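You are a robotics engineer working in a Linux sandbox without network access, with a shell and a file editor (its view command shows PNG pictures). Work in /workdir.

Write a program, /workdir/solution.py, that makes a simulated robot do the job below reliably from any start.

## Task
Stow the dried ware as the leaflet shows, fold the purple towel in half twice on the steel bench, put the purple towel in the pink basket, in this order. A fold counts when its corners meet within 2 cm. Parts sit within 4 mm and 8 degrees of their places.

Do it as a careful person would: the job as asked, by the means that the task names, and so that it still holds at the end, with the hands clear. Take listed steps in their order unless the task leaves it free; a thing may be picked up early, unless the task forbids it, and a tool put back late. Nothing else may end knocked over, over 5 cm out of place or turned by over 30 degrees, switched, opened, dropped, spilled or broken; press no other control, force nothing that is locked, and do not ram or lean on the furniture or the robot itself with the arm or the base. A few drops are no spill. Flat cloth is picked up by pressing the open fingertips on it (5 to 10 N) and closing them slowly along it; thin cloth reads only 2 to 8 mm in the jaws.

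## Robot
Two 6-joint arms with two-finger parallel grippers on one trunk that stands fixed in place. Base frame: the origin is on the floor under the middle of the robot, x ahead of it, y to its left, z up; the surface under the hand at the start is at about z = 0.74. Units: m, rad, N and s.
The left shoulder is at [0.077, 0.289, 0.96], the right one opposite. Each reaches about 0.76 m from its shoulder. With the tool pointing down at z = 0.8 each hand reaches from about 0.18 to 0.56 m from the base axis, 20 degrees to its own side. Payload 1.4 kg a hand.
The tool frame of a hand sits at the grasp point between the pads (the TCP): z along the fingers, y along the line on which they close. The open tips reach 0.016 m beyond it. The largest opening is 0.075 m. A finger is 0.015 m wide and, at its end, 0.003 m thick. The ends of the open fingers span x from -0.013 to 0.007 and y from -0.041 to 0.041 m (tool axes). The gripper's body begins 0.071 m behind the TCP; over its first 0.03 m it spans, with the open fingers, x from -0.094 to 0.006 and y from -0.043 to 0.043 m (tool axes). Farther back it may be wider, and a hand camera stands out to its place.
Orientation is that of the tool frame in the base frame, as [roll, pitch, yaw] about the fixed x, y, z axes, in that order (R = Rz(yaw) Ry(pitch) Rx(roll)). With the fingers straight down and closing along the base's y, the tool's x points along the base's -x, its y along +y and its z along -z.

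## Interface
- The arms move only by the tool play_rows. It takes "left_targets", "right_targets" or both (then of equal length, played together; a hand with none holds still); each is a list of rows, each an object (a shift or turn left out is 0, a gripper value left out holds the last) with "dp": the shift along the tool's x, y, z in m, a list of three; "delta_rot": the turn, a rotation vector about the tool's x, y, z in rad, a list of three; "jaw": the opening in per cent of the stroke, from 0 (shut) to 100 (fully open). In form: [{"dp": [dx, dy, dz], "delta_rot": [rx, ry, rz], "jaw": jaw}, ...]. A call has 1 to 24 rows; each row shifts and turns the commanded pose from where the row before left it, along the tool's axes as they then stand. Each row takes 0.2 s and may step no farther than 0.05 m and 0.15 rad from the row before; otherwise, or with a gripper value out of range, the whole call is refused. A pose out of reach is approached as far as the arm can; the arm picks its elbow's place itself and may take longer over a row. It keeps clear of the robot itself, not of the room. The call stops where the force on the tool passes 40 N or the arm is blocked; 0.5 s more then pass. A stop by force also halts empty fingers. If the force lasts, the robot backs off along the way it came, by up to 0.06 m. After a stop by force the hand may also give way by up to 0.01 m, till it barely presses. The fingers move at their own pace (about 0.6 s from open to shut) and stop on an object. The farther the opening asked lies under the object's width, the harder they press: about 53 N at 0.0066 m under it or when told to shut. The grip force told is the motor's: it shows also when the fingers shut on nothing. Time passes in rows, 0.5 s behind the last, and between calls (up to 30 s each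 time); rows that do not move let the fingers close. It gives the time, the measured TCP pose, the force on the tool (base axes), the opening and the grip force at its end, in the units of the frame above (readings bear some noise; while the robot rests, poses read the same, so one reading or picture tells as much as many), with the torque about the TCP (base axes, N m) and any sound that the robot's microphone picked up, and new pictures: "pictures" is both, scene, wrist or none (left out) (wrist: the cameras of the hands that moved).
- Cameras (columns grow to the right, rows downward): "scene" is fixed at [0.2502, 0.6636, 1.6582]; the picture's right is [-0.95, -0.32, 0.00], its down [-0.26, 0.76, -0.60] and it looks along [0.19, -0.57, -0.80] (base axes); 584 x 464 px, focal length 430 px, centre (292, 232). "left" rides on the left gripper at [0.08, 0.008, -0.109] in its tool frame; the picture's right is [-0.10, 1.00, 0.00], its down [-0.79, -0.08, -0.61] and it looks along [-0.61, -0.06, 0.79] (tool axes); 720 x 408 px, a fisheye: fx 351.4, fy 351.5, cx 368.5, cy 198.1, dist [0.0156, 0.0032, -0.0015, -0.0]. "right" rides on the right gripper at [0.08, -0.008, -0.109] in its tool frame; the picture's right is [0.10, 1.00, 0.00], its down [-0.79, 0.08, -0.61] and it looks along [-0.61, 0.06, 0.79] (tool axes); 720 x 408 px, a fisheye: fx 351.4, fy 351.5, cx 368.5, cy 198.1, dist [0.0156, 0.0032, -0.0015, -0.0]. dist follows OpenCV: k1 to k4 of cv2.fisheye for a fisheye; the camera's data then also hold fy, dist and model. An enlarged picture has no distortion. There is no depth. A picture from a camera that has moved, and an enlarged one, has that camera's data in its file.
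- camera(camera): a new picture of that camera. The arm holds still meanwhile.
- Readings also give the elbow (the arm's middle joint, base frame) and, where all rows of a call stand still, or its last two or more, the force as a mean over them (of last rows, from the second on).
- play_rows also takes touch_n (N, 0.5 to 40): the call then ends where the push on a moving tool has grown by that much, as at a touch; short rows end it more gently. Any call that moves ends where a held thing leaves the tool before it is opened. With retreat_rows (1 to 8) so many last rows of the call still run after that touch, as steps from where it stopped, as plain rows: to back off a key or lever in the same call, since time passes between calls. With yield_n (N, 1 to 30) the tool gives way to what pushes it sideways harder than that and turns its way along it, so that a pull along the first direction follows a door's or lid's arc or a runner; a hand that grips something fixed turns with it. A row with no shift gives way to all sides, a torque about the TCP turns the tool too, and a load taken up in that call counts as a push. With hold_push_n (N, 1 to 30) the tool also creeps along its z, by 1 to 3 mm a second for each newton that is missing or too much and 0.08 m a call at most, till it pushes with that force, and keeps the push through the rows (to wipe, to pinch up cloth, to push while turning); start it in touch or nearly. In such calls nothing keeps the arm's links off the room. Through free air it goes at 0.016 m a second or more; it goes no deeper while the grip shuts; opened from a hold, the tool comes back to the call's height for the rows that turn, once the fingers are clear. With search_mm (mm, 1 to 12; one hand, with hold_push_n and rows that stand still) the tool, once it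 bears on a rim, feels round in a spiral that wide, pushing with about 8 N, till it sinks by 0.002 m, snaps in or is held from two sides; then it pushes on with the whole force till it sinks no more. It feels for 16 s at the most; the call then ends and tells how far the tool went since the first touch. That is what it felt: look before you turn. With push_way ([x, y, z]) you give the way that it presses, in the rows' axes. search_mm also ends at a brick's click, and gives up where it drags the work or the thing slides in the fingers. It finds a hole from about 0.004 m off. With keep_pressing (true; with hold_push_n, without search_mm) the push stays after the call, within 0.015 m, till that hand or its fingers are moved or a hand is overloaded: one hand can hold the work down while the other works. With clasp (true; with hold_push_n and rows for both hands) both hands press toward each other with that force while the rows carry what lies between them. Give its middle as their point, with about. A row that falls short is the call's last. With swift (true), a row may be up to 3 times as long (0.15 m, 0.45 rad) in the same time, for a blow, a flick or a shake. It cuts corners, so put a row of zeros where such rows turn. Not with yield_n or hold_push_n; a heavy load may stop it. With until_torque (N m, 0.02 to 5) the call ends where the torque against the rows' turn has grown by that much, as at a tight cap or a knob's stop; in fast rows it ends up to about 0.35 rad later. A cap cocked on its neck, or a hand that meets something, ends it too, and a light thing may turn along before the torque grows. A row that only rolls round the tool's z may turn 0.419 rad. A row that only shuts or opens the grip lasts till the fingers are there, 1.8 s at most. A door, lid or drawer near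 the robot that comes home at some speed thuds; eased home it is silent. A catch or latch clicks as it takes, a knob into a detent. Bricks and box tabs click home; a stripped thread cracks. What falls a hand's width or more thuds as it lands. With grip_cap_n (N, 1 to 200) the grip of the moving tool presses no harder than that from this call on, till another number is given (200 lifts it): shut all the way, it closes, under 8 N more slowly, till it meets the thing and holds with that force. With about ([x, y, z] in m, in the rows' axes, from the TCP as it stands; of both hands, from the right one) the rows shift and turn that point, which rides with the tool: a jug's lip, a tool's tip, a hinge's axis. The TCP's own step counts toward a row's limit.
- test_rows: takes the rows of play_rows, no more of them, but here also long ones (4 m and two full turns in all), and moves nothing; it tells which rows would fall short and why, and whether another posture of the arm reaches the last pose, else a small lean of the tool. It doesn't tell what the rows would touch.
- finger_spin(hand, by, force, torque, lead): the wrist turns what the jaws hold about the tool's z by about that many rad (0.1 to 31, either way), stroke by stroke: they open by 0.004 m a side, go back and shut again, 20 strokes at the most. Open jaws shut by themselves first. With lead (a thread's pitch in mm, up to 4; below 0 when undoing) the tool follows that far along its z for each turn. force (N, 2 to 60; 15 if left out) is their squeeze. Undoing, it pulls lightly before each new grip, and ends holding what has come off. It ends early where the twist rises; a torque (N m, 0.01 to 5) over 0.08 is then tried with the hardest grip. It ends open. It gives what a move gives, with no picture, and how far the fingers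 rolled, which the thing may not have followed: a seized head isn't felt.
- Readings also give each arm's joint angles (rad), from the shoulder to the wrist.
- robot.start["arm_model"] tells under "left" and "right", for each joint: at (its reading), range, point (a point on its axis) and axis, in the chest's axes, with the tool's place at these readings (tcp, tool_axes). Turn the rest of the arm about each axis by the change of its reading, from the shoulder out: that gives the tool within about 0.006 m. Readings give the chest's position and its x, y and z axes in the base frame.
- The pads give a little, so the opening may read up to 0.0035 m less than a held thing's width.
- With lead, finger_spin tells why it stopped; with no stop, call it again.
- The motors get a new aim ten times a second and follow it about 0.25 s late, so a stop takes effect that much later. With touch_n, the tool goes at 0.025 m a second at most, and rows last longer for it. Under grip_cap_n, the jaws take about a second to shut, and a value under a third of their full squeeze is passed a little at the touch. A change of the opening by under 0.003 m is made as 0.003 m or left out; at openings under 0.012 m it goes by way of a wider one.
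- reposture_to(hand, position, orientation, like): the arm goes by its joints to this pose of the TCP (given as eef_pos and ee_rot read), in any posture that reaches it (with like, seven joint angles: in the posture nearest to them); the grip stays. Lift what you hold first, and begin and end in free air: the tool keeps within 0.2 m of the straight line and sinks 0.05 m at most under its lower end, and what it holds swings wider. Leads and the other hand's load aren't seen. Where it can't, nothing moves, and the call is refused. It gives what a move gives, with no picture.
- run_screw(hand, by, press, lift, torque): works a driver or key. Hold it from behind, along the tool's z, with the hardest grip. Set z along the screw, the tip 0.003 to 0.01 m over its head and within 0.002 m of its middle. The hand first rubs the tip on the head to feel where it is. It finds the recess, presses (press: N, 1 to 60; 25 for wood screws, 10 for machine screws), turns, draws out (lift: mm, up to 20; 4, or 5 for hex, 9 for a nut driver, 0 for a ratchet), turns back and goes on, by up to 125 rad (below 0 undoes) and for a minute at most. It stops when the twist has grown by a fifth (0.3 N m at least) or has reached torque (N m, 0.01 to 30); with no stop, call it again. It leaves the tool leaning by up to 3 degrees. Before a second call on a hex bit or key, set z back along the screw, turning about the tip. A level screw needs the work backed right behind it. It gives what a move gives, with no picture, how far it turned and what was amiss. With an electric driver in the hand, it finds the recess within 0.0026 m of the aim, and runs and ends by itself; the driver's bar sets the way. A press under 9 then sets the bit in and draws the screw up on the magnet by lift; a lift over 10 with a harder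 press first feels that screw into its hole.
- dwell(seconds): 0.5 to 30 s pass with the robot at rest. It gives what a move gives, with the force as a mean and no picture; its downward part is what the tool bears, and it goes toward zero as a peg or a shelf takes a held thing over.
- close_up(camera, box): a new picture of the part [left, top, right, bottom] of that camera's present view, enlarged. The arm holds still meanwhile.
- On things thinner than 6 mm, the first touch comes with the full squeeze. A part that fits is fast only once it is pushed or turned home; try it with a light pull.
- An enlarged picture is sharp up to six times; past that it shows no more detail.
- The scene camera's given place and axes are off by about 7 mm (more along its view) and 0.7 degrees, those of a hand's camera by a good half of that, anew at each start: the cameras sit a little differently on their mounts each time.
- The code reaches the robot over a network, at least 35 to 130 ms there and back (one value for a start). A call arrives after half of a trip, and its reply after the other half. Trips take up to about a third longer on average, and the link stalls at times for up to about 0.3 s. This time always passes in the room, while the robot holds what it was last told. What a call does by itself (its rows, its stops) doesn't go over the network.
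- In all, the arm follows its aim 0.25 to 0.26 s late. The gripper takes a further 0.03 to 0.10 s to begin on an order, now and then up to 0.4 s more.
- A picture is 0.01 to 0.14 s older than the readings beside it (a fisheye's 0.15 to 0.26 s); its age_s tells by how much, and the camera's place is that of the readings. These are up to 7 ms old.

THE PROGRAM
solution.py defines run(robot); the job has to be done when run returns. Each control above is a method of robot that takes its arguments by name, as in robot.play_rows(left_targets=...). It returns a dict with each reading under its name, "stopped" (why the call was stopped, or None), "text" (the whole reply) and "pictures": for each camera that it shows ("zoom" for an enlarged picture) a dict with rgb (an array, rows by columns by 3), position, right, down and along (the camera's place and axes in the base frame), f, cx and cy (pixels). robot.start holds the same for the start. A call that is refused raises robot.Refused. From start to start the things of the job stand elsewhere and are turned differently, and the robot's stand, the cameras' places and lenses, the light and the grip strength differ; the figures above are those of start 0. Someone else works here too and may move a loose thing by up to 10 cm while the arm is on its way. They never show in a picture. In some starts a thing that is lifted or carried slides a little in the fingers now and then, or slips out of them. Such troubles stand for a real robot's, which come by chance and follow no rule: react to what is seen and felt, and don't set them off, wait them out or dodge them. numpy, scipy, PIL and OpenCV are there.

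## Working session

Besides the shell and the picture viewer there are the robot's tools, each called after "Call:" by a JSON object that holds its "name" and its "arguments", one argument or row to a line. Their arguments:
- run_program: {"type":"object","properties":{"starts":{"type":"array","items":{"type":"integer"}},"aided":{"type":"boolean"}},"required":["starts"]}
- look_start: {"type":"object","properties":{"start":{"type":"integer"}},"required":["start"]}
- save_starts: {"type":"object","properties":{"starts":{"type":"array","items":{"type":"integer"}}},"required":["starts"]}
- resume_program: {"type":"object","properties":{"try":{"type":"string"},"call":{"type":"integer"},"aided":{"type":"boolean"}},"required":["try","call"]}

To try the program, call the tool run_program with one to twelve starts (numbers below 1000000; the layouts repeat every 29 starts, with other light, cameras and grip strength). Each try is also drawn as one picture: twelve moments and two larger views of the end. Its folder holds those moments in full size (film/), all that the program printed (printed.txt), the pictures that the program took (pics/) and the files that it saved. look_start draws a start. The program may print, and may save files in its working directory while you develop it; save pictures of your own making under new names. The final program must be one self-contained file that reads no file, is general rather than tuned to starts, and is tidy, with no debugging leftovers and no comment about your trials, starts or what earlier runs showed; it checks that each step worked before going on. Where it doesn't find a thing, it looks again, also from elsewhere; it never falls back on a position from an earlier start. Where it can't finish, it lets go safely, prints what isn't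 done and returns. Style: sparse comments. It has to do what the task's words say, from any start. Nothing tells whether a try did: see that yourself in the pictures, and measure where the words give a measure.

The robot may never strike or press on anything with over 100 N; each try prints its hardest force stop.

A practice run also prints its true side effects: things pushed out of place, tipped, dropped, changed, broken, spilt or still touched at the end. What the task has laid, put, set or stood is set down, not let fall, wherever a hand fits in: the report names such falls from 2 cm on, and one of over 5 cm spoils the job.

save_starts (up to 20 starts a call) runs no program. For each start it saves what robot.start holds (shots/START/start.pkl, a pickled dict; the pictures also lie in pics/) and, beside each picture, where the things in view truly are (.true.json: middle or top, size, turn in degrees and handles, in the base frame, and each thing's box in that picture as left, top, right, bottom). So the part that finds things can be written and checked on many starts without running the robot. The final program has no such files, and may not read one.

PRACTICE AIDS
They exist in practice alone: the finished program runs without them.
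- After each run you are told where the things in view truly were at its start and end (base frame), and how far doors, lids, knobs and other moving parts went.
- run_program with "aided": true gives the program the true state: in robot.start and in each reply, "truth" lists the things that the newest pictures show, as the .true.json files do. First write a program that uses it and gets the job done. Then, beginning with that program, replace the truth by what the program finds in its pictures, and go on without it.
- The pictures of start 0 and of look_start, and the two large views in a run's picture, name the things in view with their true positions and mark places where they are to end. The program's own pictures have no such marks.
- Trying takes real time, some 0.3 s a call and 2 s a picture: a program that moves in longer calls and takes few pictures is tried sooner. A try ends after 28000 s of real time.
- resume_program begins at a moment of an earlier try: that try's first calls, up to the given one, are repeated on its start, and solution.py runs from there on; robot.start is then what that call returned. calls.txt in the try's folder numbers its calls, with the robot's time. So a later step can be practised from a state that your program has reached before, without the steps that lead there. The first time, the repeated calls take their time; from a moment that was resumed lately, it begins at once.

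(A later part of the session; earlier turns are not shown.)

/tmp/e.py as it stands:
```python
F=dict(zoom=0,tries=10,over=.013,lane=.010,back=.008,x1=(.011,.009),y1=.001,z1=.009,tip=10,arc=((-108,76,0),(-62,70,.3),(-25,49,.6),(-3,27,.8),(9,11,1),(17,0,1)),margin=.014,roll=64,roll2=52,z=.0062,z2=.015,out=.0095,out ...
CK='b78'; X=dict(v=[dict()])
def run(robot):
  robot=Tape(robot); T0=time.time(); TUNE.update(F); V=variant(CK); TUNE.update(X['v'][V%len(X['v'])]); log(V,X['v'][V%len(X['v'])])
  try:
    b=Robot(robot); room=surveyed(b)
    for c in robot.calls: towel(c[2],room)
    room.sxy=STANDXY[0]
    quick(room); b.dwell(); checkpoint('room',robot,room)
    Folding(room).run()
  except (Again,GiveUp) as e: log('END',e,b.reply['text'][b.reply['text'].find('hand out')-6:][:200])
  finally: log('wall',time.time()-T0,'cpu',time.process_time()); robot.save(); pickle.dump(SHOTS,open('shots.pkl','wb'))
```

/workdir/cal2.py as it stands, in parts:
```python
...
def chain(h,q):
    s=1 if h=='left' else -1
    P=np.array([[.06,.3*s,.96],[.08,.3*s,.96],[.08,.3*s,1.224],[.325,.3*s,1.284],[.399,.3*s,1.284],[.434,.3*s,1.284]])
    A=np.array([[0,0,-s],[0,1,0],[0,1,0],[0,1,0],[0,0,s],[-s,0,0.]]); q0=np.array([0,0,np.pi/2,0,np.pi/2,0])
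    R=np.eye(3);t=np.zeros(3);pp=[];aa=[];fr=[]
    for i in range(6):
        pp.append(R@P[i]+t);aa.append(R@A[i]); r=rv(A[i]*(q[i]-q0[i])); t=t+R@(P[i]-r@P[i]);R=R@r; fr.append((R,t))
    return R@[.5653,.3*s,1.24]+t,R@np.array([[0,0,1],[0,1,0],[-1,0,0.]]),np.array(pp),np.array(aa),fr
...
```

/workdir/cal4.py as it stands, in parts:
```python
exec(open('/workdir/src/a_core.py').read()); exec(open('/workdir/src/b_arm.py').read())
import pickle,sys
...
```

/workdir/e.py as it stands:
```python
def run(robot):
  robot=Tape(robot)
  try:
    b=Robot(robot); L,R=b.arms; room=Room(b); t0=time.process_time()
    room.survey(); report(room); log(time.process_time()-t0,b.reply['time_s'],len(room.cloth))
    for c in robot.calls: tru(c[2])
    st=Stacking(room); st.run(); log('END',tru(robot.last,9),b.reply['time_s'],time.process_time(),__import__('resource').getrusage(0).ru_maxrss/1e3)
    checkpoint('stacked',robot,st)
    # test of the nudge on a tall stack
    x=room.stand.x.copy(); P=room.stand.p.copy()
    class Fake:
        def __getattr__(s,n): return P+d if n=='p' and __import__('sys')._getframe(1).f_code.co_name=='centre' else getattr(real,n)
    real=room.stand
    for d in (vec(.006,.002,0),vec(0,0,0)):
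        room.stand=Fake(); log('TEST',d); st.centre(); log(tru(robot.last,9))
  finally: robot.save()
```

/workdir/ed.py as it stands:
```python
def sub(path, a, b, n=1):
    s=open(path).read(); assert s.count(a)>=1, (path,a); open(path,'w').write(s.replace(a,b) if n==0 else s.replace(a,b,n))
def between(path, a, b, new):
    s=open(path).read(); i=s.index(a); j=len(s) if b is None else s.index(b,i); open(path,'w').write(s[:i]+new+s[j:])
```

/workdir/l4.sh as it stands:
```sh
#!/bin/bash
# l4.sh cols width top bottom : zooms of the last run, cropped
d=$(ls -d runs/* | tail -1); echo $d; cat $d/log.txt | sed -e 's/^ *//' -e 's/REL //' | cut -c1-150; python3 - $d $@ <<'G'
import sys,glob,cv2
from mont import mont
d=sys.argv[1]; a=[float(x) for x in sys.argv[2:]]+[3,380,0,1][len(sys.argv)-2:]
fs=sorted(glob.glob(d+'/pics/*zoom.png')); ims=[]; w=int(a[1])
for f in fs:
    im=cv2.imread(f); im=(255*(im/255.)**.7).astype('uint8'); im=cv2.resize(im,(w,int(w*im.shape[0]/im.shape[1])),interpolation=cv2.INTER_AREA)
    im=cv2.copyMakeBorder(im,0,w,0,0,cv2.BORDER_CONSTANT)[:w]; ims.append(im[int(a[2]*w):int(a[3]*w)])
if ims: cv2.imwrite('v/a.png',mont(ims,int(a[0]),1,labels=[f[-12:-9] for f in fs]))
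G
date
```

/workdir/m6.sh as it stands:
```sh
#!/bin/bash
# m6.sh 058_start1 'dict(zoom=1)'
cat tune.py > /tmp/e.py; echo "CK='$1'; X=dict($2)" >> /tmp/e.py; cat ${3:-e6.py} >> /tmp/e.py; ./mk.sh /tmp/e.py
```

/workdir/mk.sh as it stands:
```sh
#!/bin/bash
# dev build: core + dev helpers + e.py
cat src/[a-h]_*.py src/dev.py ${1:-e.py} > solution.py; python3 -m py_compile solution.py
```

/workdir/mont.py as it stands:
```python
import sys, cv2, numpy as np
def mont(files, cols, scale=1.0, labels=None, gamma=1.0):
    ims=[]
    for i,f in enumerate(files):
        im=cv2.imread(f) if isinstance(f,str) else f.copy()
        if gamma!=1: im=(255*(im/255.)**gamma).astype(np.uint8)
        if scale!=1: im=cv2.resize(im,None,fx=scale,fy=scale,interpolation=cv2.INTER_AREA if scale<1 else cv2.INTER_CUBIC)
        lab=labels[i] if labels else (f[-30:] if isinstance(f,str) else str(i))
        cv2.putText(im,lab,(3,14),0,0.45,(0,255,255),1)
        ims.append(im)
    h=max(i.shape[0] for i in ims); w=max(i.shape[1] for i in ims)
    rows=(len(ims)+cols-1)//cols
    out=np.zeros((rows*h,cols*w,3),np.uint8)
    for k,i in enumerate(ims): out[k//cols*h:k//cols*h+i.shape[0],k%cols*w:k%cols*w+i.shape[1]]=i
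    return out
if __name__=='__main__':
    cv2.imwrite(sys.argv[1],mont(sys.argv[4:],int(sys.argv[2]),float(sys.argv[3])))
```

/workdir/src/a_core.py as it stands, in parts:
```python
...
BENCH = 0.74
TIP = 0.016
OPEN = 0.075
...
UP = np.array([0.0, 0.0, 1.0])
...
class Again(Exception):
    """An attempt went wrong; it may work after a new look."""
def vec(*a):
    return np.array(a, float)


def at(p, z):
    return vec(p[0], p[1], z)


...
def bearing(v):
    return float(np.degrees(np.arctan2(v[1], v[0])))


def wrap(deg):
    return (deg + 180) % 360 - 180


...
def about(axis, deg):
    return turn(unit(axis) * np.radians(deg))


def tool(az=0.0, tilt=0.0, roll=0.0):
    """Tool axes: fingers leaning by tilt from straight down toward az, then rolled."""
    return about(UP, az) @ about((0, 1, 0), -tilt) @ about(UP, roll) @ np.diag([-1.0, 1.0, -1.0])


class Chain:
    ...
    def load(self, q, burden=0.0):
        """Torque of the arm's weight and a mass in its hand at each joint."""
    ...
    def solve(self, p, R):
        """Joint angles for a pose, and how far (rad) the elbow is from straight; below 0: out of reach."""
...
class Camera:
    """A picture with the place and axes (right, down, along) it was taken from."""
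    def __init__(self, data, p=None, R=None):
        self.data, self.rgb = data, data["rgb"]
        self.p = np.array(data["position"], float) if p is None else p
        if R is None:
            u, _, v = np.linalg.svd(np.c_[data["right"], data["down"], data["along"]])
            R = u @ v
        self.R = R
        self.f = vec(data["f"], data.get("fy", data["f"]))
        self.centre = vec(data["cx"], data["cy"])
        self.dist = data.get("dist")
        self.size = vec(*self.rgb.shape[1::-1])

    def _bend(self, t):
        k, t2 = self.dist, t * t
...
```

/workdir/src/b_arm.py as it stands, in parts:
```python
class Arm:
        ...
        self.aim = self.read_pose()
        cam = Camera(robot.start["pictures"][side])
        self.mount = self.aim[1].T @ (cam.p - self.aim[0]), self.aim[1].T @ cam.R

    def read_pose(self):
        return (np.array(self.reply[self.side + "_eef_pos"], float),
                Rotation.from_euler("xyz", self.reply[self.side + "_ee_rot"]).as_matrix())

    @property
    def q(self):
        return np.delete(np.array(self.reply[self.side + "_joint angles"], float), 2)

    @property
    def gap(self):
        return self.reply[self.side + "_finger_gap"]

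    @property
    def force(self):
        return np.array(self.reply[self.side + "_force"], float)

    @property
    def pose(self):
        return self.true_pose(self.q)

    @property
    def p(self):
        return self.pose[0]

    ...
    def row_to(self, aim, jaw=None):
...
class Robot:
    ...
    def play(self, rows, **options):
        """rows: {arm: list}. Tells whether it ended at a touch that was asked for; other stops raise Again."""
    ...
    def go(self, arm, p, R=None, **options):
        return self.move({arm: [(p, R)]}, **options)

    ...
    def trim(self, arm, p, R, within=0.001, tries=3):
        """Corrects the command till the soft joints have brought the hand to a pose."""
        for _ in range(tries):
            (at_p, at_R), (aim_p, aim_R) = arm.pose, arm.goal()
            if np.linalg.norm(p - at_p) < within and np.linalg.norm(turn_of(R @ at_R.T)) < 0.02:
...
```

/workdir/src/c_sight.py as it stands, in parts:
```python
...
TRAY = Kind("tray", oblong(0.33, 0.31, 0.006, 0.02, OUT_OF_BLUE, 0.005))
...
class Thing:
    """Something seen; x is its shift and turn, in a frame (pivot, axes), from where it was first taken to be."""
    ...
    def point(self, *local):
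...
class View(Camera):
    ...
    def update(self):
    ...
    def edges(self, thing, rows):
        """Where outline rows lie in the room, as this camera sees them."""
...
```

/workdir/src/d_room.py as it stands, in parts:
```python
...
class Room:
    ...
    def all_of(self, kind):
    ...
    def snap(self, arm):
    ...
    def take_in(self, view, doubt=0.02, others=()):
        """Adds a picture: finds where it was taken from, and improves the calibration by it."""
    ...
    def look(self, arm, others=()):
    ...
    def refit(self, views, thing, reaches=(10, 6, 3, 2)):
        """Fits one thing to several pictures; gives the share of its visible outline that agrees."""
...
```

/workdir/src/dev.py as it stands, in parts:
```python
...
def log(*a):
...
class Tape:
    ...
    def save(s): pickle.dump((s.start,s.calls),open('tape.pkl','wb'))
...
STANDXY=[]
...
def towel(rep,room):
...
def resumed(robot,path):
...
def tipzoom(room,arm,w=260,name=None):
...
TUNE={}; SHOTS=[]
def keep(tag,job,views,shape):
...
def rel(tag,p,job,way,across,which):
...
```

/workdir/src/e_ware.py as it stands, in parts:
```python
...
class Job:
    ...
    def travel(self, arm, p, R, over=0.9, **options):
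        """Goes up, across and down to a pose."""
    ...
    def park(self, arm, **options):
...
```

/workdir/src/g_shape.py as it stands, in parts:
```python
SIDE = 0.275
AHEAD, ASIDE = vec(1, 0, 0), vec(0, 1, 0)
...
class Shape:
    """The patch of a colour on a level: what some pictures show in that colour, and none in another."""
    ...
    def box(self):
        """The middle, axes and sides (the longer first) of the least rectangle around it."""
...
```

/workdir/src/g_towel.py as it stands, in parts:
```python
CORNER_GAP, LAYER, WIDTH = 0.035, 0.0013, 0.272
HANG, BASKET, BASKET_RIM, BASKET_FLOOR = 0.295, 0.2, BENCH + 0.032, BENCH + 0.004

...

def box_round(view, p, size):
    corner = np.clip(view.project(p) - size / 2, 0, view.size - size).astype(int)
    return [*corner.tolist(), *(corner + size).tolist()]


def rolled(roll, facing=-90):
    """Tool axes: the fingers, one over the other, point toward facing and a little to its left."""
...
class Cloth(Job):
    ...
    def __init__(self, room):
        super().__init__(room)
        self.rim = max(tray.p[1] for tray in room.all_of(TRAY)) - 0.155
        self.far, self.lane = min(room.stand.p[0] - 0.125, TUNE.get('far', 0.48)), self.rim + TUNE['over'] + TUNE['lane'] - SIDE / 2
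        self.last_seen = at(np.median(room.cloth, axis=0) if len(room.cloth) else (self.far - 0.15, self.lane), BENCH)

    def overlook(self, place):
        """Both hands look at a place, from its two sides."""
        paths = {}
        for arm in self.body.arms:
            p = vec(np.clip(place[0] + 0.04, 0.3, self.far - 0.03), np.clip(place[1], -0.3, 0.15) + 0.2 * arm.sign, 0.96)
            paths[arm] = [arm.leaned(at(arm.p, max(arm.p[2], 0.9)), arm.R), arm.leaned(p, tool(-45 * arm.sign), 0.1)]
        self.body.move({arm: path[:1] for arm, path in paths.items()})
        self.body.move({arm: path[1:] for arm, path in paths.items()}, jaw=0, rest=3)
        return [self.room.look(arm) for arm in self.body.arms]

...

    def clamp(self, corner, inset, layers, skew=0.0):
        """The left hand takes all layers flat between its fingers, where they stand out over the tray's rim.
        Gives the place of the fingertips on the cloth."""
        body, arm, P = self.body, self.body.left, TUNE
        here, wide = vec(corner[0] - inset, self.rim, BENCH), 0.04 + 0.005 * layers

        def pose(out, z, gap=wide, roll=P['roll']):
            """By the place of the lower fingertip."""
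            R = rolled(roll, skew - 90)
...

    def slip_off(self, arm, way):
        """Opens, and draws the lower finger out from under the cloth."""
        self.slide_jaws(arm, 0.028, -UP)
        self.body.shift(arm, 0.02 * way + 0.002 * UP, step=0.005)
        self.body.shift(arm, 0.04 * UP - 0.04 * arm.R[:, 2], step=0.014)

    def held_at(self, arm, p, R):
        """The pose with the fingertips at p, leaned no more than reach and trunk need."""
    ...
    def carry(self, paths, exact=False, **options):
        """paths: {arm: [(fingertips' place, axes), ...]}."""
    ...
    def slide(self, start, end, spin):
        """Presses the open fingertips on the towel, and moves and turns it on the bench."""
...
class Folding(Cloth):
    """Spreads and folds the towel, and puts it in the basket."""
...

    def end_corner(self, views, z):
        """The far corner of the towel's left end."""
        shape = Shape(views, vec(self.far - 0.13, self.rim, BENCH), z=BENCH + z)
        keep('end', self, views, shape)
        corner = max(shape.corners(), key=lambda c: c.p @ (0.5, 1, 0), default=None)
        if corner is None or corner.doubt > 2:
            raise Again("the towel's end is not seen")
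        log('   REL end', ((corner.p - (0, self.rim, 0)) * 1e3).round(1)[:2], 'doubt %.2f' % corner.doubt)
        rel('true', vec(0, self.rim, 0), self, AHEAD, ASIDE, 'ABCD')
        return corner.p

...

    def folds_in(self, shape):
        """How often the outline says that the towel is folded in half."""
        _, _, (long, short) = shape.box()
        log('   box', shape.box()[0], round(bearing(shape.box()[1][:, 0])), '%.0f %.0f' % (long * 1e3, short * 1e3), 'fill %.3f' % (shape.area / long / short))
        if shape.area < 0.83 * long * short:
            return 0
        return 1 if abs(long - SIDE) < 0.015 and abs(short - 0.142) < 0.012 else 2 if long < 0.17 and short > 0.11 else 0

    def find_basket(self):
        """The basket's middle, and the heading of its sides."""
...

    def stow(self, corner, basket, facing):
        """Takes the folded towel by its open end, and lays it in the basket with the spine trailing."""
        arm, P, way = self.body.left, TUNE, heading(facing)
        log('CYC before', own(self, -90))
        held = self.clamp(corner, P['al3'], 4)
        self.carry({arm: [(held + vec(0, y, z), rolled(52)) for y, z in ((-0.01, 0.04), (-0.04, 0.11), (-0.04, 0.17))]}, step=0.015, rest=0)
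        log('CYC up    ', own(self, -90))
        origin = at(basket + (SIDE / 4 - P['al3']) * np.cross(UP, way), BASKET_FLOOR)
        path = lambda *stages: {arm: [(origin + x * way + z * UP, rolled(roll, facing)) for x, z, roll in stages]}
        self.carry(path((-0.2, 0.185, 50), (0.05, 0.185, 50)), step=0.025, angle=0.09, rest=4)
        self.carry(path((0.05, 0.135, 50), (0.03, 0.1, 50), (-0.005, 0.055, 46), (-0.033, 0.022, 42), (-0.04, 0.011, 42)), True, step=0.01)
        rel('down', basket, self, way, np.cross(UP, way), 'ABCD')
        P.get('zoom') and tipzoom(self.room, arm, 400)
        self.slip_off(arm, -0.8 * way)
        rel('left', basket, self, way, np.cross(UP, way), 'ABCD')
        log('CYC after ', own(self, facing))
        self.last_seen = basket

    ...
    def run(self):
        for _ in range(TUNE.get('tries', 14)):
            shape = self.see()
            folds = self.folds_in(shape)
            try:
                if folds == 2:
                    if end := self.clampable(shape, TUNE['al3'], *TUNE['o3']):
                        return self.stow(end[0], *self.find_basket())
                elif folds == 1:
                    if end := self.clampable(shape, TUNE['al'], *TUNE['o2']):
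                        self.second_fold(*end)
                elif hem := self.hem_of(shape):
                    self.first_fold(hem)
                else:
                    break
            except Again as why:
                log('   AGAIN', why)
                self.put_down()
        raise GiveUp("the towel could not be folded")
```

```bash
cd /workdir; for s in 121 122 127 117 120; do echo == $s; sed -n '/REL end/,/REL tips/p' runs/078_start$s/log.txt | grep -E "REL (end|true|tips|hung|depth|shut)" | tail -8 | head -8 | sed -e 's/^ *REL //' | cut -c1-100; done 2>&1 | head -60
```

```text
== 121
tips A(51 6 11) B(50 8 21) C(61 -1 29) D(52 4 6)
end [435.6  17. ] doubt 1.60
true A(435 16 14) B(434 17 18) C(443 8 27) D(435 15 8)
end [438.4   1.7] doubt 1.97
true A(436 4 20) B(435 4 23) C(445 -5 23) D(436 5 14)
end [443.2  12.4] doubt 1.73
true A(439 12 17) B(439 12 22) C(448 2 27) D(439 12 12)
shut A(40 7 24) B(41 6 29) C(50 -3 27) D(40 7 21)
== 122
end [425.1  10. ] doubt 1.20
true A(426 -267 2) B(421 9 15) C(427 1 24) D(422 -268 11)
shut A(63 -267 2) B(57 7 17) C(66 1 22) D(59 -268 11)
depth 9.5
hung A(76 83 25) B(53 111 289) C(65 66 300) D(66 70 24)
end [455.4   2.5] doubt 1.02
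true A(441 5 22) B(416 -21 87) C(431 -34 95) D(437 5 19)
tips A(40 7 22) B(57 3 19) C(66 -7 22) D(36 8 19)
== 127
end [405.3  16.6] doubt 1.67
true A(424 -257 2) B(412 17 13) C(423 8 27) D(421 -264 9)
shut A(80 -258 2) B(68 16 14) C(79 7 27) D(77 -265 9)
depth 11.6
hung A(75 91 21) B(54 129 278) C(86 71 294) D(69 78 17)
end [426.1  16. ] doubt 0.28
true A(421 19 18) B(395 -10 72) C(421 -21 72) D(419 20 16)
tips A(50 7 15) B(66 7 16) C(81 -8 19) D(49 8 12)
== 117
true A(439 14 17) B(448 9 19) C(459 -5 26) D(434 17 11)
end [298.1  11. ] doubt 0.86
true A(439 14 17) B(448 9 19) C(459 -5 26) D(434 17 11)
end [298.8  10.3] doubt 0.94
true A(439 15 17) B(448 10 19) C(459 -4 26) D(434 18 11)
end [439.9  17.8] doubt 1.83
true A(439 14 17) B(448 9 19) C(459 -5 26) D(434 17 11)
shut A(44 12 24) B(52 7 22) C(65 -7 26) D(39 14 22)
== 120
end [439.2   1.2] doubt 1.46
true A(425 12 16) B(435 10 21) C(439 4 28) D(430 5 11)
shut A(29 9 17) B(40 7 23) C(45 1 28) D(35 3 12)
end [439.5   0.9] doubt 1.35
true A(424 10 17) B(436 7 21) C(439 1 27) D(430 2 12)
end [439.9   3. ] doubt 1.39
true A(426 15 13) B(438 11 19) C(440 6 28) D(431 5 8)
shut A(30 14 20) B(42 10 21) C(46 3 29) D(33 9 10)
```

```bash
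cd /workdir
python3 - <<'E'
from ed import *
f='src/g_towel.py'
between(f,"        self.rim = max(tray.p[1]","        self.last_seen = at(np.median","""        self.tray, self.scene = max(room.all_of(TRAY), key=lambda tray: tray.p[1]), Camera(room.robot.start["pictures"]["scene"])
        self.far = min(room.stand.p[0] - 0.125, 0.48)
        self.lane = self.rim + TUNE['over'] + TUNE['lane'] - SIDE / 2
""")
sub(f,"    def overlook(self",'''    @property
    def rim(self):
        """Where the tray's rim runs beside the towel."""
        return self.tray.point(self.far - 0.12 - self.tray.p[0], -0.155, 0)[1]

    def replace_tray(self, shift=0 * UP):
        """The tray is light: where a finger has pushed it, later pictures have to find its place anew."""
        things, old = self.room.things, self.tray
        self.tray = things[things.index(old)] = Thing(TRAY, old.p + shift, old.R, NUDGED)

    def overlook(self''')
sub(f,"HANG, BASKET,","NUDGED = vec(0.004, 0.008, 0.0005, 1e-5, 1e-5, 0.03)\nHANG, BASKET,")
between(f,"    def clamp(self","    def slip_off",'''    def clamp(self, x, layers, push, skew=0.0):
        """The left hand takes all layers flat between its fingers, where they stand out over the tray's rim. Its lower finger
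        gets deeper under them by pushing the rim ahead. Gives the place of the fingertips on the cloth."""
        body, arm, P = self.body, self.body.left, TUNE
        here, wide = vec(x, self.rim, BENCH), 0.04 + 0.005 * layers

        def pose(out, z, gap=wide, roll=P['roll']):
            """By the place of the lower fingertip."""
            R = rolled(roll, skew - 90)
            return here + vec(0, out, z) - R @ vec(0.002, gap / 2 + 0.002, TIP), R

        self.park(body.right)
        self.travel(arm, *pose(0.055, 0.03), 0.88, jaw=wide, rest=3)
        self.room.look(arm)
        here[1], out = self.rim, P['out'] - push
        rel('before', here, self, AHEAD, ASIDE, 'ABCD'); trayerr(self)
        P.get('zoom') and tipzoom(self.room, arm, 400)
        body.go(arm, *pose(0.035, P['z'] + 0.001), step=0.01, rest=1)
        body.trim(arm, *pose(0.035, P['z']), 0.001, 1)
        body.shift(arm, (out - 0.035) * ASIDE, step=0.004, rest=1)
        body.trim(arm, *pose(out, P['z']), 0.002, 1)
        self.replace_tray(min(0, (arm.p - pose(P['out'], 0)[0])[1]) * ASIDE)
        log('   REL in', ((arm.p - pose(0, 0)[0]) * 1e3).round(1), arm.force); trayerr(self)
        rel('under', here, self, AHEAD, ASIDE, 'ABCD')
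        P.get('zoom') and tipzoom(self.room, arm, 400)
        body.go(arm, *pose(out, P['z2']), step=0.003)
        stages = np.linspace((out, P['z2'], wide, P['roll']), (out - P['adv'], P['z2'], 0, P['roll2']), 13)[1:]
        with suppress(Again):
            body.play({arm: [arm.row_to(arm.chain.pose(arm.solve(*pose(*stage))[0]), stage[2]) for stage in stages] + [{}]})
        rel('shut', here, self, AHEAD, ASIDE, 'ABCD'); log('   REL gap %.1f' % (1e3 * arm.gap), ((arm.p + TIP * arm.R[:, 2] - here) * 1e3).round(1))
        P.get('zoom') and tipzoom(self.room, arm, 400)
        if arm.gap < (layers - 0.4) * LAYER:
            self.slip_off(arm, ASIDE)
            raise Again("not all layers are in the fingers")
        return arm.p + TIP * arm.R[:, 2]

''')
between(f,"    def end_corner(self","    def folds_in",'''    def edges(self, view, *xs):
        """How far the towel's left end stands out at some places, by a picture from over the rim, where height does not mislead."""
        shape = Shape([view], vec(xs[0], self.rim, BENCH), z=BENCH + 0.016)
        keep('edge', self, [view], shape)
        strips = [shape.outline[(abs(shape.outline[:, 0] - x) < 0.01) & shape.sure, 1] for x in xs]
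        if not all(map(len, strips)):
            raise Again("the towel's end is not seen")
        rel('true', vec(0, self.rim, 0), self, AHEAD, ASIDE, 'ABCD'); trayerr(self)
        out = [y[y > y.max() - 0.006].mean() for y in strips]
        log('   REL edge', ((np.array(out) - self.rim) * 1e3).round(1), (np.array(xs) * 1e3).round())
        return out

    def far_edge(self, x):
        """How far ahead the end on the rim lies, by the fixed camera, which looks along it. Only changes of this are true."""
        place = vec(x, self.rim - 0.02, BENCH + 0.015)
        view = Camera(self.room.robot.close_up(camera="scene", box=box_round(self.scene, place, vec(120, 96)))["pictures"]["zoom"])
        outline = Shape([view], place, z=place[2]).outline
        ahead = outline[outline[:, 1] > outline[:, 1].max() - 0.035, 0]
        log('   REL scene %.1f %.1f' % (ahead.min() * 1e3, ahead.max() * 1e3))
        if abs(np.ptp(ahead) - 0.142) > 0.025:
            raise Again("the towel's end is not seen")
        return ahead.max()

    def clampable(self, shape, inset, least, most):
        """The left end's far corner, its edge at an inset from that, and its skew, if it stands out over the rim by the
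        right amount; else slides it so."""
        arm, (_, axes, (long, _)) = self.body.left, shape.box()
        skew = wrap(2 * bearing(axes[:, 0]) - 180) / 2 * (long > 0.2)
        x = shape.outline[shape.outline[:, 1] > shape.outline[:, 1].max() - 0.06, 0].max()
        self.travel(arm, vec(x - 0.085, self.rim + 0.008, 0.9), tool(), jaw=OPEN, rest=3)
        view = self.room.snap(arm)
        self.room.refit([view], self.tray, (16, 10, 6, 3))
        corner, edge = self.edges(self.room.take_in(view), x - 0.02, x - inset)
        if least < edge - self.rim < most and abs(skew) < 6:
            return vec(x, corner, BENCH), edge, skew
        short, pivot = self.rim + (least + most) / 2 - edge, vec(x - inset, edge, BENCH)
        short += np.sign(short) * TUNE['more']
        self.slide(shape.middle, pivot + short * ASIDE + about(UP, -skew) @ (shape.middle - pivot), -skew)

    def second_fold(self, corner, edge, skew):
        """The left hand hangs the strip by its left end, lays the other end over the rim, and folds it back."""
        arm, P, x = self.body.left, TUNE, corner[0] - TUNE['al']
        self.park(self.body.right)
        self.travel(arm, *self.held_at(arm, vec(x, self.rim - 0.17, 0.88), rolled(20)), rest=2)
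        before = self.far_edge(x)
        held = self.clamp(x, 2, np.clip(self.rim + P['bite2'] - edge, 0, 0.008), skew)
        here, reach, excess = vec(held[0], self.rim, BENCH), P['rest'] + edge - held[1] - 0.227, -1
        path = lambda origin, *stages: {arm: [(origin + vec(0, y, z), rolled(roll)) for y, z, roll in stages]}
        self.carry(path(here, (-0.005, 0.05, 50), (-0.03, 0.15, 40)), rest=0)
        for attempt in range(5):
            if excess < 0:
                self.carry(path(here, (-0.03, HANG, 30)), rest=0)
                self.carry(path(here, (0.085, HANG, 30)), step=0.015, rest=6)
                rel('hung', here, self, AHEAD, ASIDE, 'ABCD')
                self.carry(path(here, (0.05, 0.255, 28), (-0.015, 0.225, 26), (-0.075, 0.19, 24), (-0.125, 0.14, 22), (reach, 0.1, 20)),
                           True, step=0.015)
            else:
                self.carry(path(here, (-0.1, 0.115, 25), (reach, 0.1, 20)), True, step=0.014)
            rel('laid', here, self, AHEAD, ASIDE, 'ABCD')
            shift = self.far_edge(x) - before
            self.carry(path(here, (-0.1, 0.115, 25), (-0.05, 0.1, 35)), step=0.014, rest=3)
            view = self.room.snap(arm)
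            self.room.refit([view], self.tray, (16, 10, 6, 3))
            target, middle = self.edges(view, corner[0] + shift - 0.02, corner[0] + shift - P['al3'])
            excess = middle - self.rim - P['free']
            if -0.005 < excess < 0.003 + 0.001 * attempt:
                break
            reach += 0.004 * (excess < 0) - excess
        end = vec(held[0] + shift + P['dx'], target - P['k'] * (corner[1] - held[1]) - P['short'], BENCH + P['ze'])
        log('   REL shift %.1f depth %.1f %.1f' % (shift * 1e3, (corner[1] - held[1]) * 1e3, (edge - held[1]) * 1e3))
        self.carry(path(end, (-0.03, 0.05, 50), (0, 0.022, 55), (0, 0, 55)), True, step=0.012)
        rel('tips', arm.p + TIP * arm.R[:, 2], self, AHEAD, ASIDE, 'ABCD')
        P.get('zoom') and tipzoom(self.room, arm, 400)
        self.slip_off(arm, ASIDE)
        self.last_seen = end - SIDE / 4 * ASIDE

''')
sub(f,"def stow(self, corner, basket, facing):","def stow(self, corner, edge, basket, facing):")
sub(f,"held = self.clamp(corner, P['al3'], 4)","held = self.clamp(corner[0] - P['al3'], 4, np.clip(self.rim + P['bite4'] - edge, 0.002, 0.015))")
sub(f,"self.stow(end[0], *self.find_basket())","self.stow(*end[:2], *self.find_basket())")
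sub(f,"""def box_round(view, p, size):""","""def box_round(view, p, size):""")
sub('src/a_core.py',"""        self.size = vec(*self.rgb.shape[1::-1])
""","""        self.size = vec(*self.rgb.shape[1::-1])
        self.room = np.ones(self.rgb.shape[:2], np.float32)
""")
s=open('src/dev.py').read()
s+='''def trayerr(job):
    T=[t for t in things(job.room.robot.last,'tray') if t['centre'][1]>.1]
    if T and STANDXY:
        t=T[0]; p=vec(*t['centre'])+at(job.room.stand.p-STANDXY[0],0); a=np.radians(t['yaw']+90)
        log('   REL rim err %.1f yaw %d/%.1f at %.0f'%((job.rim-(p[1]-.155+(job.far-.12-p[0])*a))*1e3,t['yaw']+90,bearing(job.tray.R[:,0]),(t['centre'][1]-STANDXY[0][1])*1e3-266.5))
'''
open('src/dev.py','w').write(s)
E
grep -n "box_round" src/*.py
cat > tune.py <<'E'
F=dict(zoom=0,tries=10,over=.008,lane=.009,back=.005,x1=(.010,.018),y1=.0045,z1=.009,tip=10,arc=((-108,76,0),(-62,70,.3),(-25,49,.6),(-3,27,.8),(9,11,1),(17,0,1)),margin=.014,roll=64,roll2=52,z=.0062,z2=.015,out=.0095,adv=.006,al=.062,rest=.019,ze=.023,short=.0,k=.8,dx=0,al3=.045,o2=(.006,.019),o3=(.007,.020),more=.007,bite2=.015,bite4=.023,free=.012)
E
cat > e6.py <<'E'
def run(robot):
  robot=Tape(robot); TUNE.update(F); TUNE.update(X); robot.last=robot.start
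  try:
    room=resumed(robot,'/workdir/runs/%s/room.ck'%CK); b=room.body; log(X)
    robot.start=pickle.load(open('/workdir/runs/%s/tape.pkl'%CK,'rb'))[0]
    Folding(room).run()
  except (Again,GiveUp) as e: log('END',e)
  finally: robot.save(); pickle.dump(SHOTS,open('shots.pkl','wb'))
E
grep -n -E "^ *[0-9.]+ (see|  opened)" runs/078_start122/log.txt | cut -c1-60; grep -n -E " 2[0-9][0-9]\.[0-9]" runs/078_start122/calls.txt | cut -c1-70 | sed -n '1,60p' | awk 'NR%3==0'
```

```text
src/g_towel.py:13:def box_round(view, p, size):
src/g_towel.py:356:        view = Camera(self.room.robot.close_up(camera="scene", box=box_round(self.scene, place, vec(120, 96)))["pictures"]["zoom"])
8: 140.4 see 406 -79 1 | 378 17 1 | 269 53 2 | 311 -195 5 op
24: 196.1   opened 427 -52 3 | 417 223 6 | 411 219 31 | 422 
25: 203.7 see 427 -53 2 | 418 224 9 | 419 217 31 | 423 -54 1
35: 232.4 see 426 -62 2 | 421 214 15 | 427 206 24 | 422 -63 
54: 284.4 see 438 211 21 | 458 201 14 | 467 192 14 | 434 211
97:97 203.8 s camera
100:100 208.2 s camera
103:103 218.1 s play_rows
106:106 221.8 s play_rows
109:109 226.2 s play_rows
112:112 232.4 s play_rows
115:115 236.7 s play_rows
118:118 243.5 s play_rows
121:121 246.7 s play_rows
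124:124 253.5 s play_rows
127:127 264.1 s play_rows
130:130 271.1 s camera
133:133 277.9 s play_rows
136:136 284.4 s play_rows
```

```bash
cd /workdir; sed -n 107,114p runs/078_start122/calls.txt | cut -c1-80; ./m6.sh 078_start122 "zoom=1" e6.py
```

```text
107 223.3 s play_rows
108 224.5 s play_rows
109 226.2 s play_rows
110 227.0 s reposture_to
111 228.3 s play_rows
112 232.4 s play_rows
113 232.5 s camera
114 233.2 s camera
```

Call:
{"name": "resume_program", "arguments": {
  "try": "078_start122",
  "call": 109,
  "aided": true
}}

```text
start 122: the program ran to its end; ended at 527 s after 199 calls; force stops 0; side effects: none; picture: runs/079_start122/film.png
truly, at the start (base frame, m): ware stand middle [0.645, -0.031, 0.881], turned -90.0 degrees; large nesting basin middle [0.472, -0.482, 0.773], turned -90.0 degrees; small nesting basin middle [0.315, -0.345, 0.77], turned -90.0 degrees; blue-rimmed rice bowl middle [0.4, 0.36, 0.771], turned -90.0 degrees; blue-rimmed rice bowl middle [0.289, 0.461, 0.771], turned -90.0 degrees; blue-rimmed rice bowl middle [0.289, 0.259, 0.771], turned -90.0 degrees; blue-rimmed rice bowl middle [0.511, 0.461, 0.771], turned -90.0 degrees; blue-rimmed rice bowl middle [0.511, 0.259, 0.771], turned -90.0 degrees; blue-rimmed rice bowl middle [0.29, -0.518, 0.771], turned -90.0 degrees; short ladle middle [0.648, -0.424, 0.753], turned -87.0 degrees; short ladle middle [0.706, -0.461, 0.753], turned 93.0 degrees; short ladle middle [0.76, -0.417, 0.753], turned -87.0 degrees; purple towel middle [0.362, -0.038, 0.755], its own corners [[0.415, -0.078, 0.741], [0.387, 0.018, 0.741], [0.278, 0.054, 0.742], [0.32, -0.194, 0.745]], 45% lying open; steel bench top [0.62, -0.23, 0.74], turned -90.0 degrees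; ware basket top [0.689, 0.322, 0.744], turned -91.0 degrees; blue draining tray middle [0.4, 0.36, 0.745], turned -90.0 degrees
truly, at the end (base frame, m): ware stand middle [0.645, -0.03, 0.881], turned -90.0 degrees; large nesting basin middle [0.472, -0.482, 0.773], turned -90.0 degrees; small nesting basin middle [0.315, -0.345, 0.77], turned -90.0 degrees; blue-rimmed rice bowl middle [0.638, 0.097, 0.791], turned -128.0 degrees; blue-rimmed rice bowl middle [0.619, 0.093, 0.812], turned 109.0 degrees; blue-rimmed rice bowl middle [0.625, 0.094, 0.805], turned -4.0 degrees; blue-rimmed rice bowl middle [0.631, 0.096, 0.798], turned -155.0 degrees; blue-rimmed rice bowl middle [0.644, 0.098, 0.784], turned -88.0 degrees; blue-rimmed rice bowl middle [0.29, -0.518, 0.771], turned -90.0 degrees; short ladle middle [0.648, -0.424, 0.753], turned -87.0 degrees; short ladle middle [0.706, -0.461, 0.753], turned 93.0 degrees; short ladle middle [0.76, -0.417, 0.753], turned -87.0 degrees; purple towel middle [0.372, 0.203, 0.749], its own corners [[0.262, 0.291, 0.743], [0.357, 0.122, 0.741], [0.334, 0.069, 0.741], [0.271, 0.303, 0.753]], 47% lying open; steel bench top [0.62, -0.23, 0.74], turned -90.0 degrees; ware basket top [0.697, 0.326, 0.744], turned -92.0 degrees; blue draining tray middle [0.43, 0.458, 0.745], turned -94.0 degrees
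```

```bash
cd /workdir; ./l4.sh 4 300 0 1
```

```text
runs/079_start122
{'zoom': 1}
231.6 see 426 -62 2 | 421 214 15 | 427 206 24 | 422 -63 11 open 0.50 top 30 gap 0.0 0.0
GAPS AD(-4 -1 9) BC(6 -8 9)
box [0.3586 0.0926 0.74  ] 89 312 147 fill 0.901
hems [3.29, 14.48, 15.57]
pinches [(-20, 2, 0.71), (0, 2, 10.14)]
slide [0.3574 0.0891 0.743 ] [0.3936 0.0961 0.743 ] -90.0 0.0 left -45 0
242.5   pressed 426 -62 2 | 421 214 14 | 427 207 24 | 422 -63 11 open 0.50 top 30 gap 75.1 0.0
slid [4.7 5.7]
slid [2.  1.5]
258.8 see 245 26 2 | 520 36 2 | 515 29 12 | 243 29 11 open 0.51 top 16 gap 0.0 0.0
GAPS AD(-2 3 9) BC(-5 -7 10)
box [0.3838 0.1017 0.74  ] 2 287 145 fill 0.900
true A(245 -178 2) B(520 -168 2) C(515 -175 12) D(243 -175 11)
rim err 0.5 yaw 0/-0.0 at -1
edge [-38.2 -37.7] [505. 463.]
slide [0.3805 0.0978 0.743 ] [0.5281 0.139  0.743 ] 87.83275008201817 0.0 left -30 0
272.6   pressed 245 26 2 | 520 36 2 | 515 29 12 | 243 29 11 open 0.51 top 16 gap 75.1 0.0
slid [-34.5 -12.5]
slid [-28.4  -8.3]
359.2 see 528 -9 5 | 533 75 1 | 566 84 9 | 530 -7 14 open 0.34 top 43 gap 0.0 0.0
GAPS AD(2 2 9) BC(33 9 8)
box [0.5131 0.1109 0.74  ] 71 213 155 fill 0.828
hems [3.97, 5.33, 6.87]
pinches [(0, 12, 0.0), (0, 2, 11.2)]
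slide [0.5089 0.1034 0.743 ] [0.3217 0.1139 0.743 ] -90.0 0.0 left 45 0
373.6   pressed 529 -6 4 | 532 75 2 | 566 84 9 | 531 -5 14 open 0.33 top 43 gap 74.7 0.0
slid [27.3 -9.6]
slid [-3.9  5.7]
393.4 see 200 46 2 | 435 70 1 | 475 39 2 | 202 43 10 open 0.51 top 15 gap 0.0 0.0
GAPS AD(2 -3 8) BC(40 -31 1)
box [0.3426 0.1059 0.74  ] 179 279 134 fill 0.957
true A(200 -158 2) B(435 -134 1) C(475 -165 2) D(202 -161 10)
rim err 0.4 yaw 0/-0.1 at -1
edge [-30.8 -28. ] [463. 421.]
slide [0.3419 0.107  0.743 ] [0.351  0.3014 0.743 ] -89.00945281964522 0.0 left -15 0
408.8   pressed 200 45 2 | 435 69 1 | 475 38 2 | 202 42 10 open 0.51 top 15 gap 74.7 0.0
slid [ -4.5 -19.4]
slid [ -4.9 -17.8]
424.2 see 217 314 22 | 316 213 1 | 288 169 1 | 244 401 22 open 0.36 top 52 gap 0.0 0.0
GAPS BC(-28 -44 0)
box [0.3151 0.307  0.74  ] 114 321 156 fill 0.632
hems [2.96, 3.21, 4.44]
pinches [(-20, 2, 3.58), (0, 22, 0.2)]
slide [0.3226 0.292  0.743 ] [0.3754 0.1429 0.743 ] -4.190273687504032 0.0 left -105 0
435.9   pressed 216 316 27 | 316 211 1 | 289 166 1 | 245 402 20 open 0.36 top 46 gap 74.7 0.0
slid [0.5 4.1]
slid [0.9 0.3]
449.2 see 253 290 3 | 348 121 1 | 325 68 1 | 262 302 13 open 0.47 top 32 gap 0.0 0.0
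GAPS AD(9 12 10) BC(-23 -53 0)
box [0.3604 0.2124 0.74  ] 108 306 150 fill 0.779
hems [2.0, 3.61, 5.37]
pinches [(0, 12, 0.0), (0, 12, 0.0)]
AGAIN a corner is not where it should be
458.2   opened 253 290 3 | 348 121 1 | 325 68 1 | 262 302 13 open 0.47 top 32 gap 41.1 41.1
465.7 see 253 290 3 | 348 121 1 | 325 68 1 | 262 302 13 open 0.47 top 32 gap 0.0 0.0
GAPS AD(9 12 10) BC(-23 -53 0)
box [0.3626 0.2079 0.74  ] 108 299 150 fill 0.775
hems [2.17, 3.98, 5.37]
pinches [(0, 12, 0.0), (0, 12, 0.0)]
AGAIN a corner is not where it should be
474.7   opened 253 290 3 | 348 121 1 | 325 68 1 | 262 302 13 open 0.47 top 32 gap 41.1 41.1
482.3 see 253 289 3 | 348 120 1 | 325 67 1 | 262 301 13 open 0.47 top 32 gap 0.0 0.0
GAPS AD(9 12 10) BC(-23 -53 0)
box [0.3609 0.213  0.74  ] 108 308 150 fill 0.760
hems [1.89, 15.49, 15.87]
pinches [(0, 12, 0.0), (0, 12, 0.0)]
AGAIN a corner is not where it should be
491.1   opened 253 290 3 | 348 121 1 | 325 68 1 | 262 302 13 open 0.47 top 32 gap 41.1 41.1
498.4 see 253 290 3 | 348 121 1 | 325 68 1 | 262 302 13 open 0.47 top 32 gap 0.0 0.0
GAPS AD(9 12 10) BC(-23 -53 0)
box [0.3607 0.2132 0.74  ] 108 308 150 fill 0.761
hems [2.11, 3.79, 5.31]
pinches [(0, 12, 0.0), (0, 12, 0.0)]
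AGAIN a corner is not where it should be
507.2   opened 253 290 3 | 348 121 1 | 325 68 1 | 262 302 13 open 0.47 top 32 gap 41.1 41.1
514.6 see 253 290 3 | 348 121 1 | 325 68 1 | 262 302 13 open 0.47 top 32 gap 0.0 0.0
GAPS AD(9 12 10) BC(-23 -53 0)
box [0.361  0.2133 0.74  ] 108 307 151 fill 0.755
hems [2.16, 15.54, 15.79]
pinches [(0, 12, 0.0), (0, 12, 0.0)]
AGAIN a corner is not where it should be
523.5   opened 253 290 3 | 348 121 1 | 325 68 1 | 262 302 13 open 0.47 top 32 gap 41.1 41.1
END the towel could not be folded
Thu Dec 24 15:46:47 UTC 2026
```

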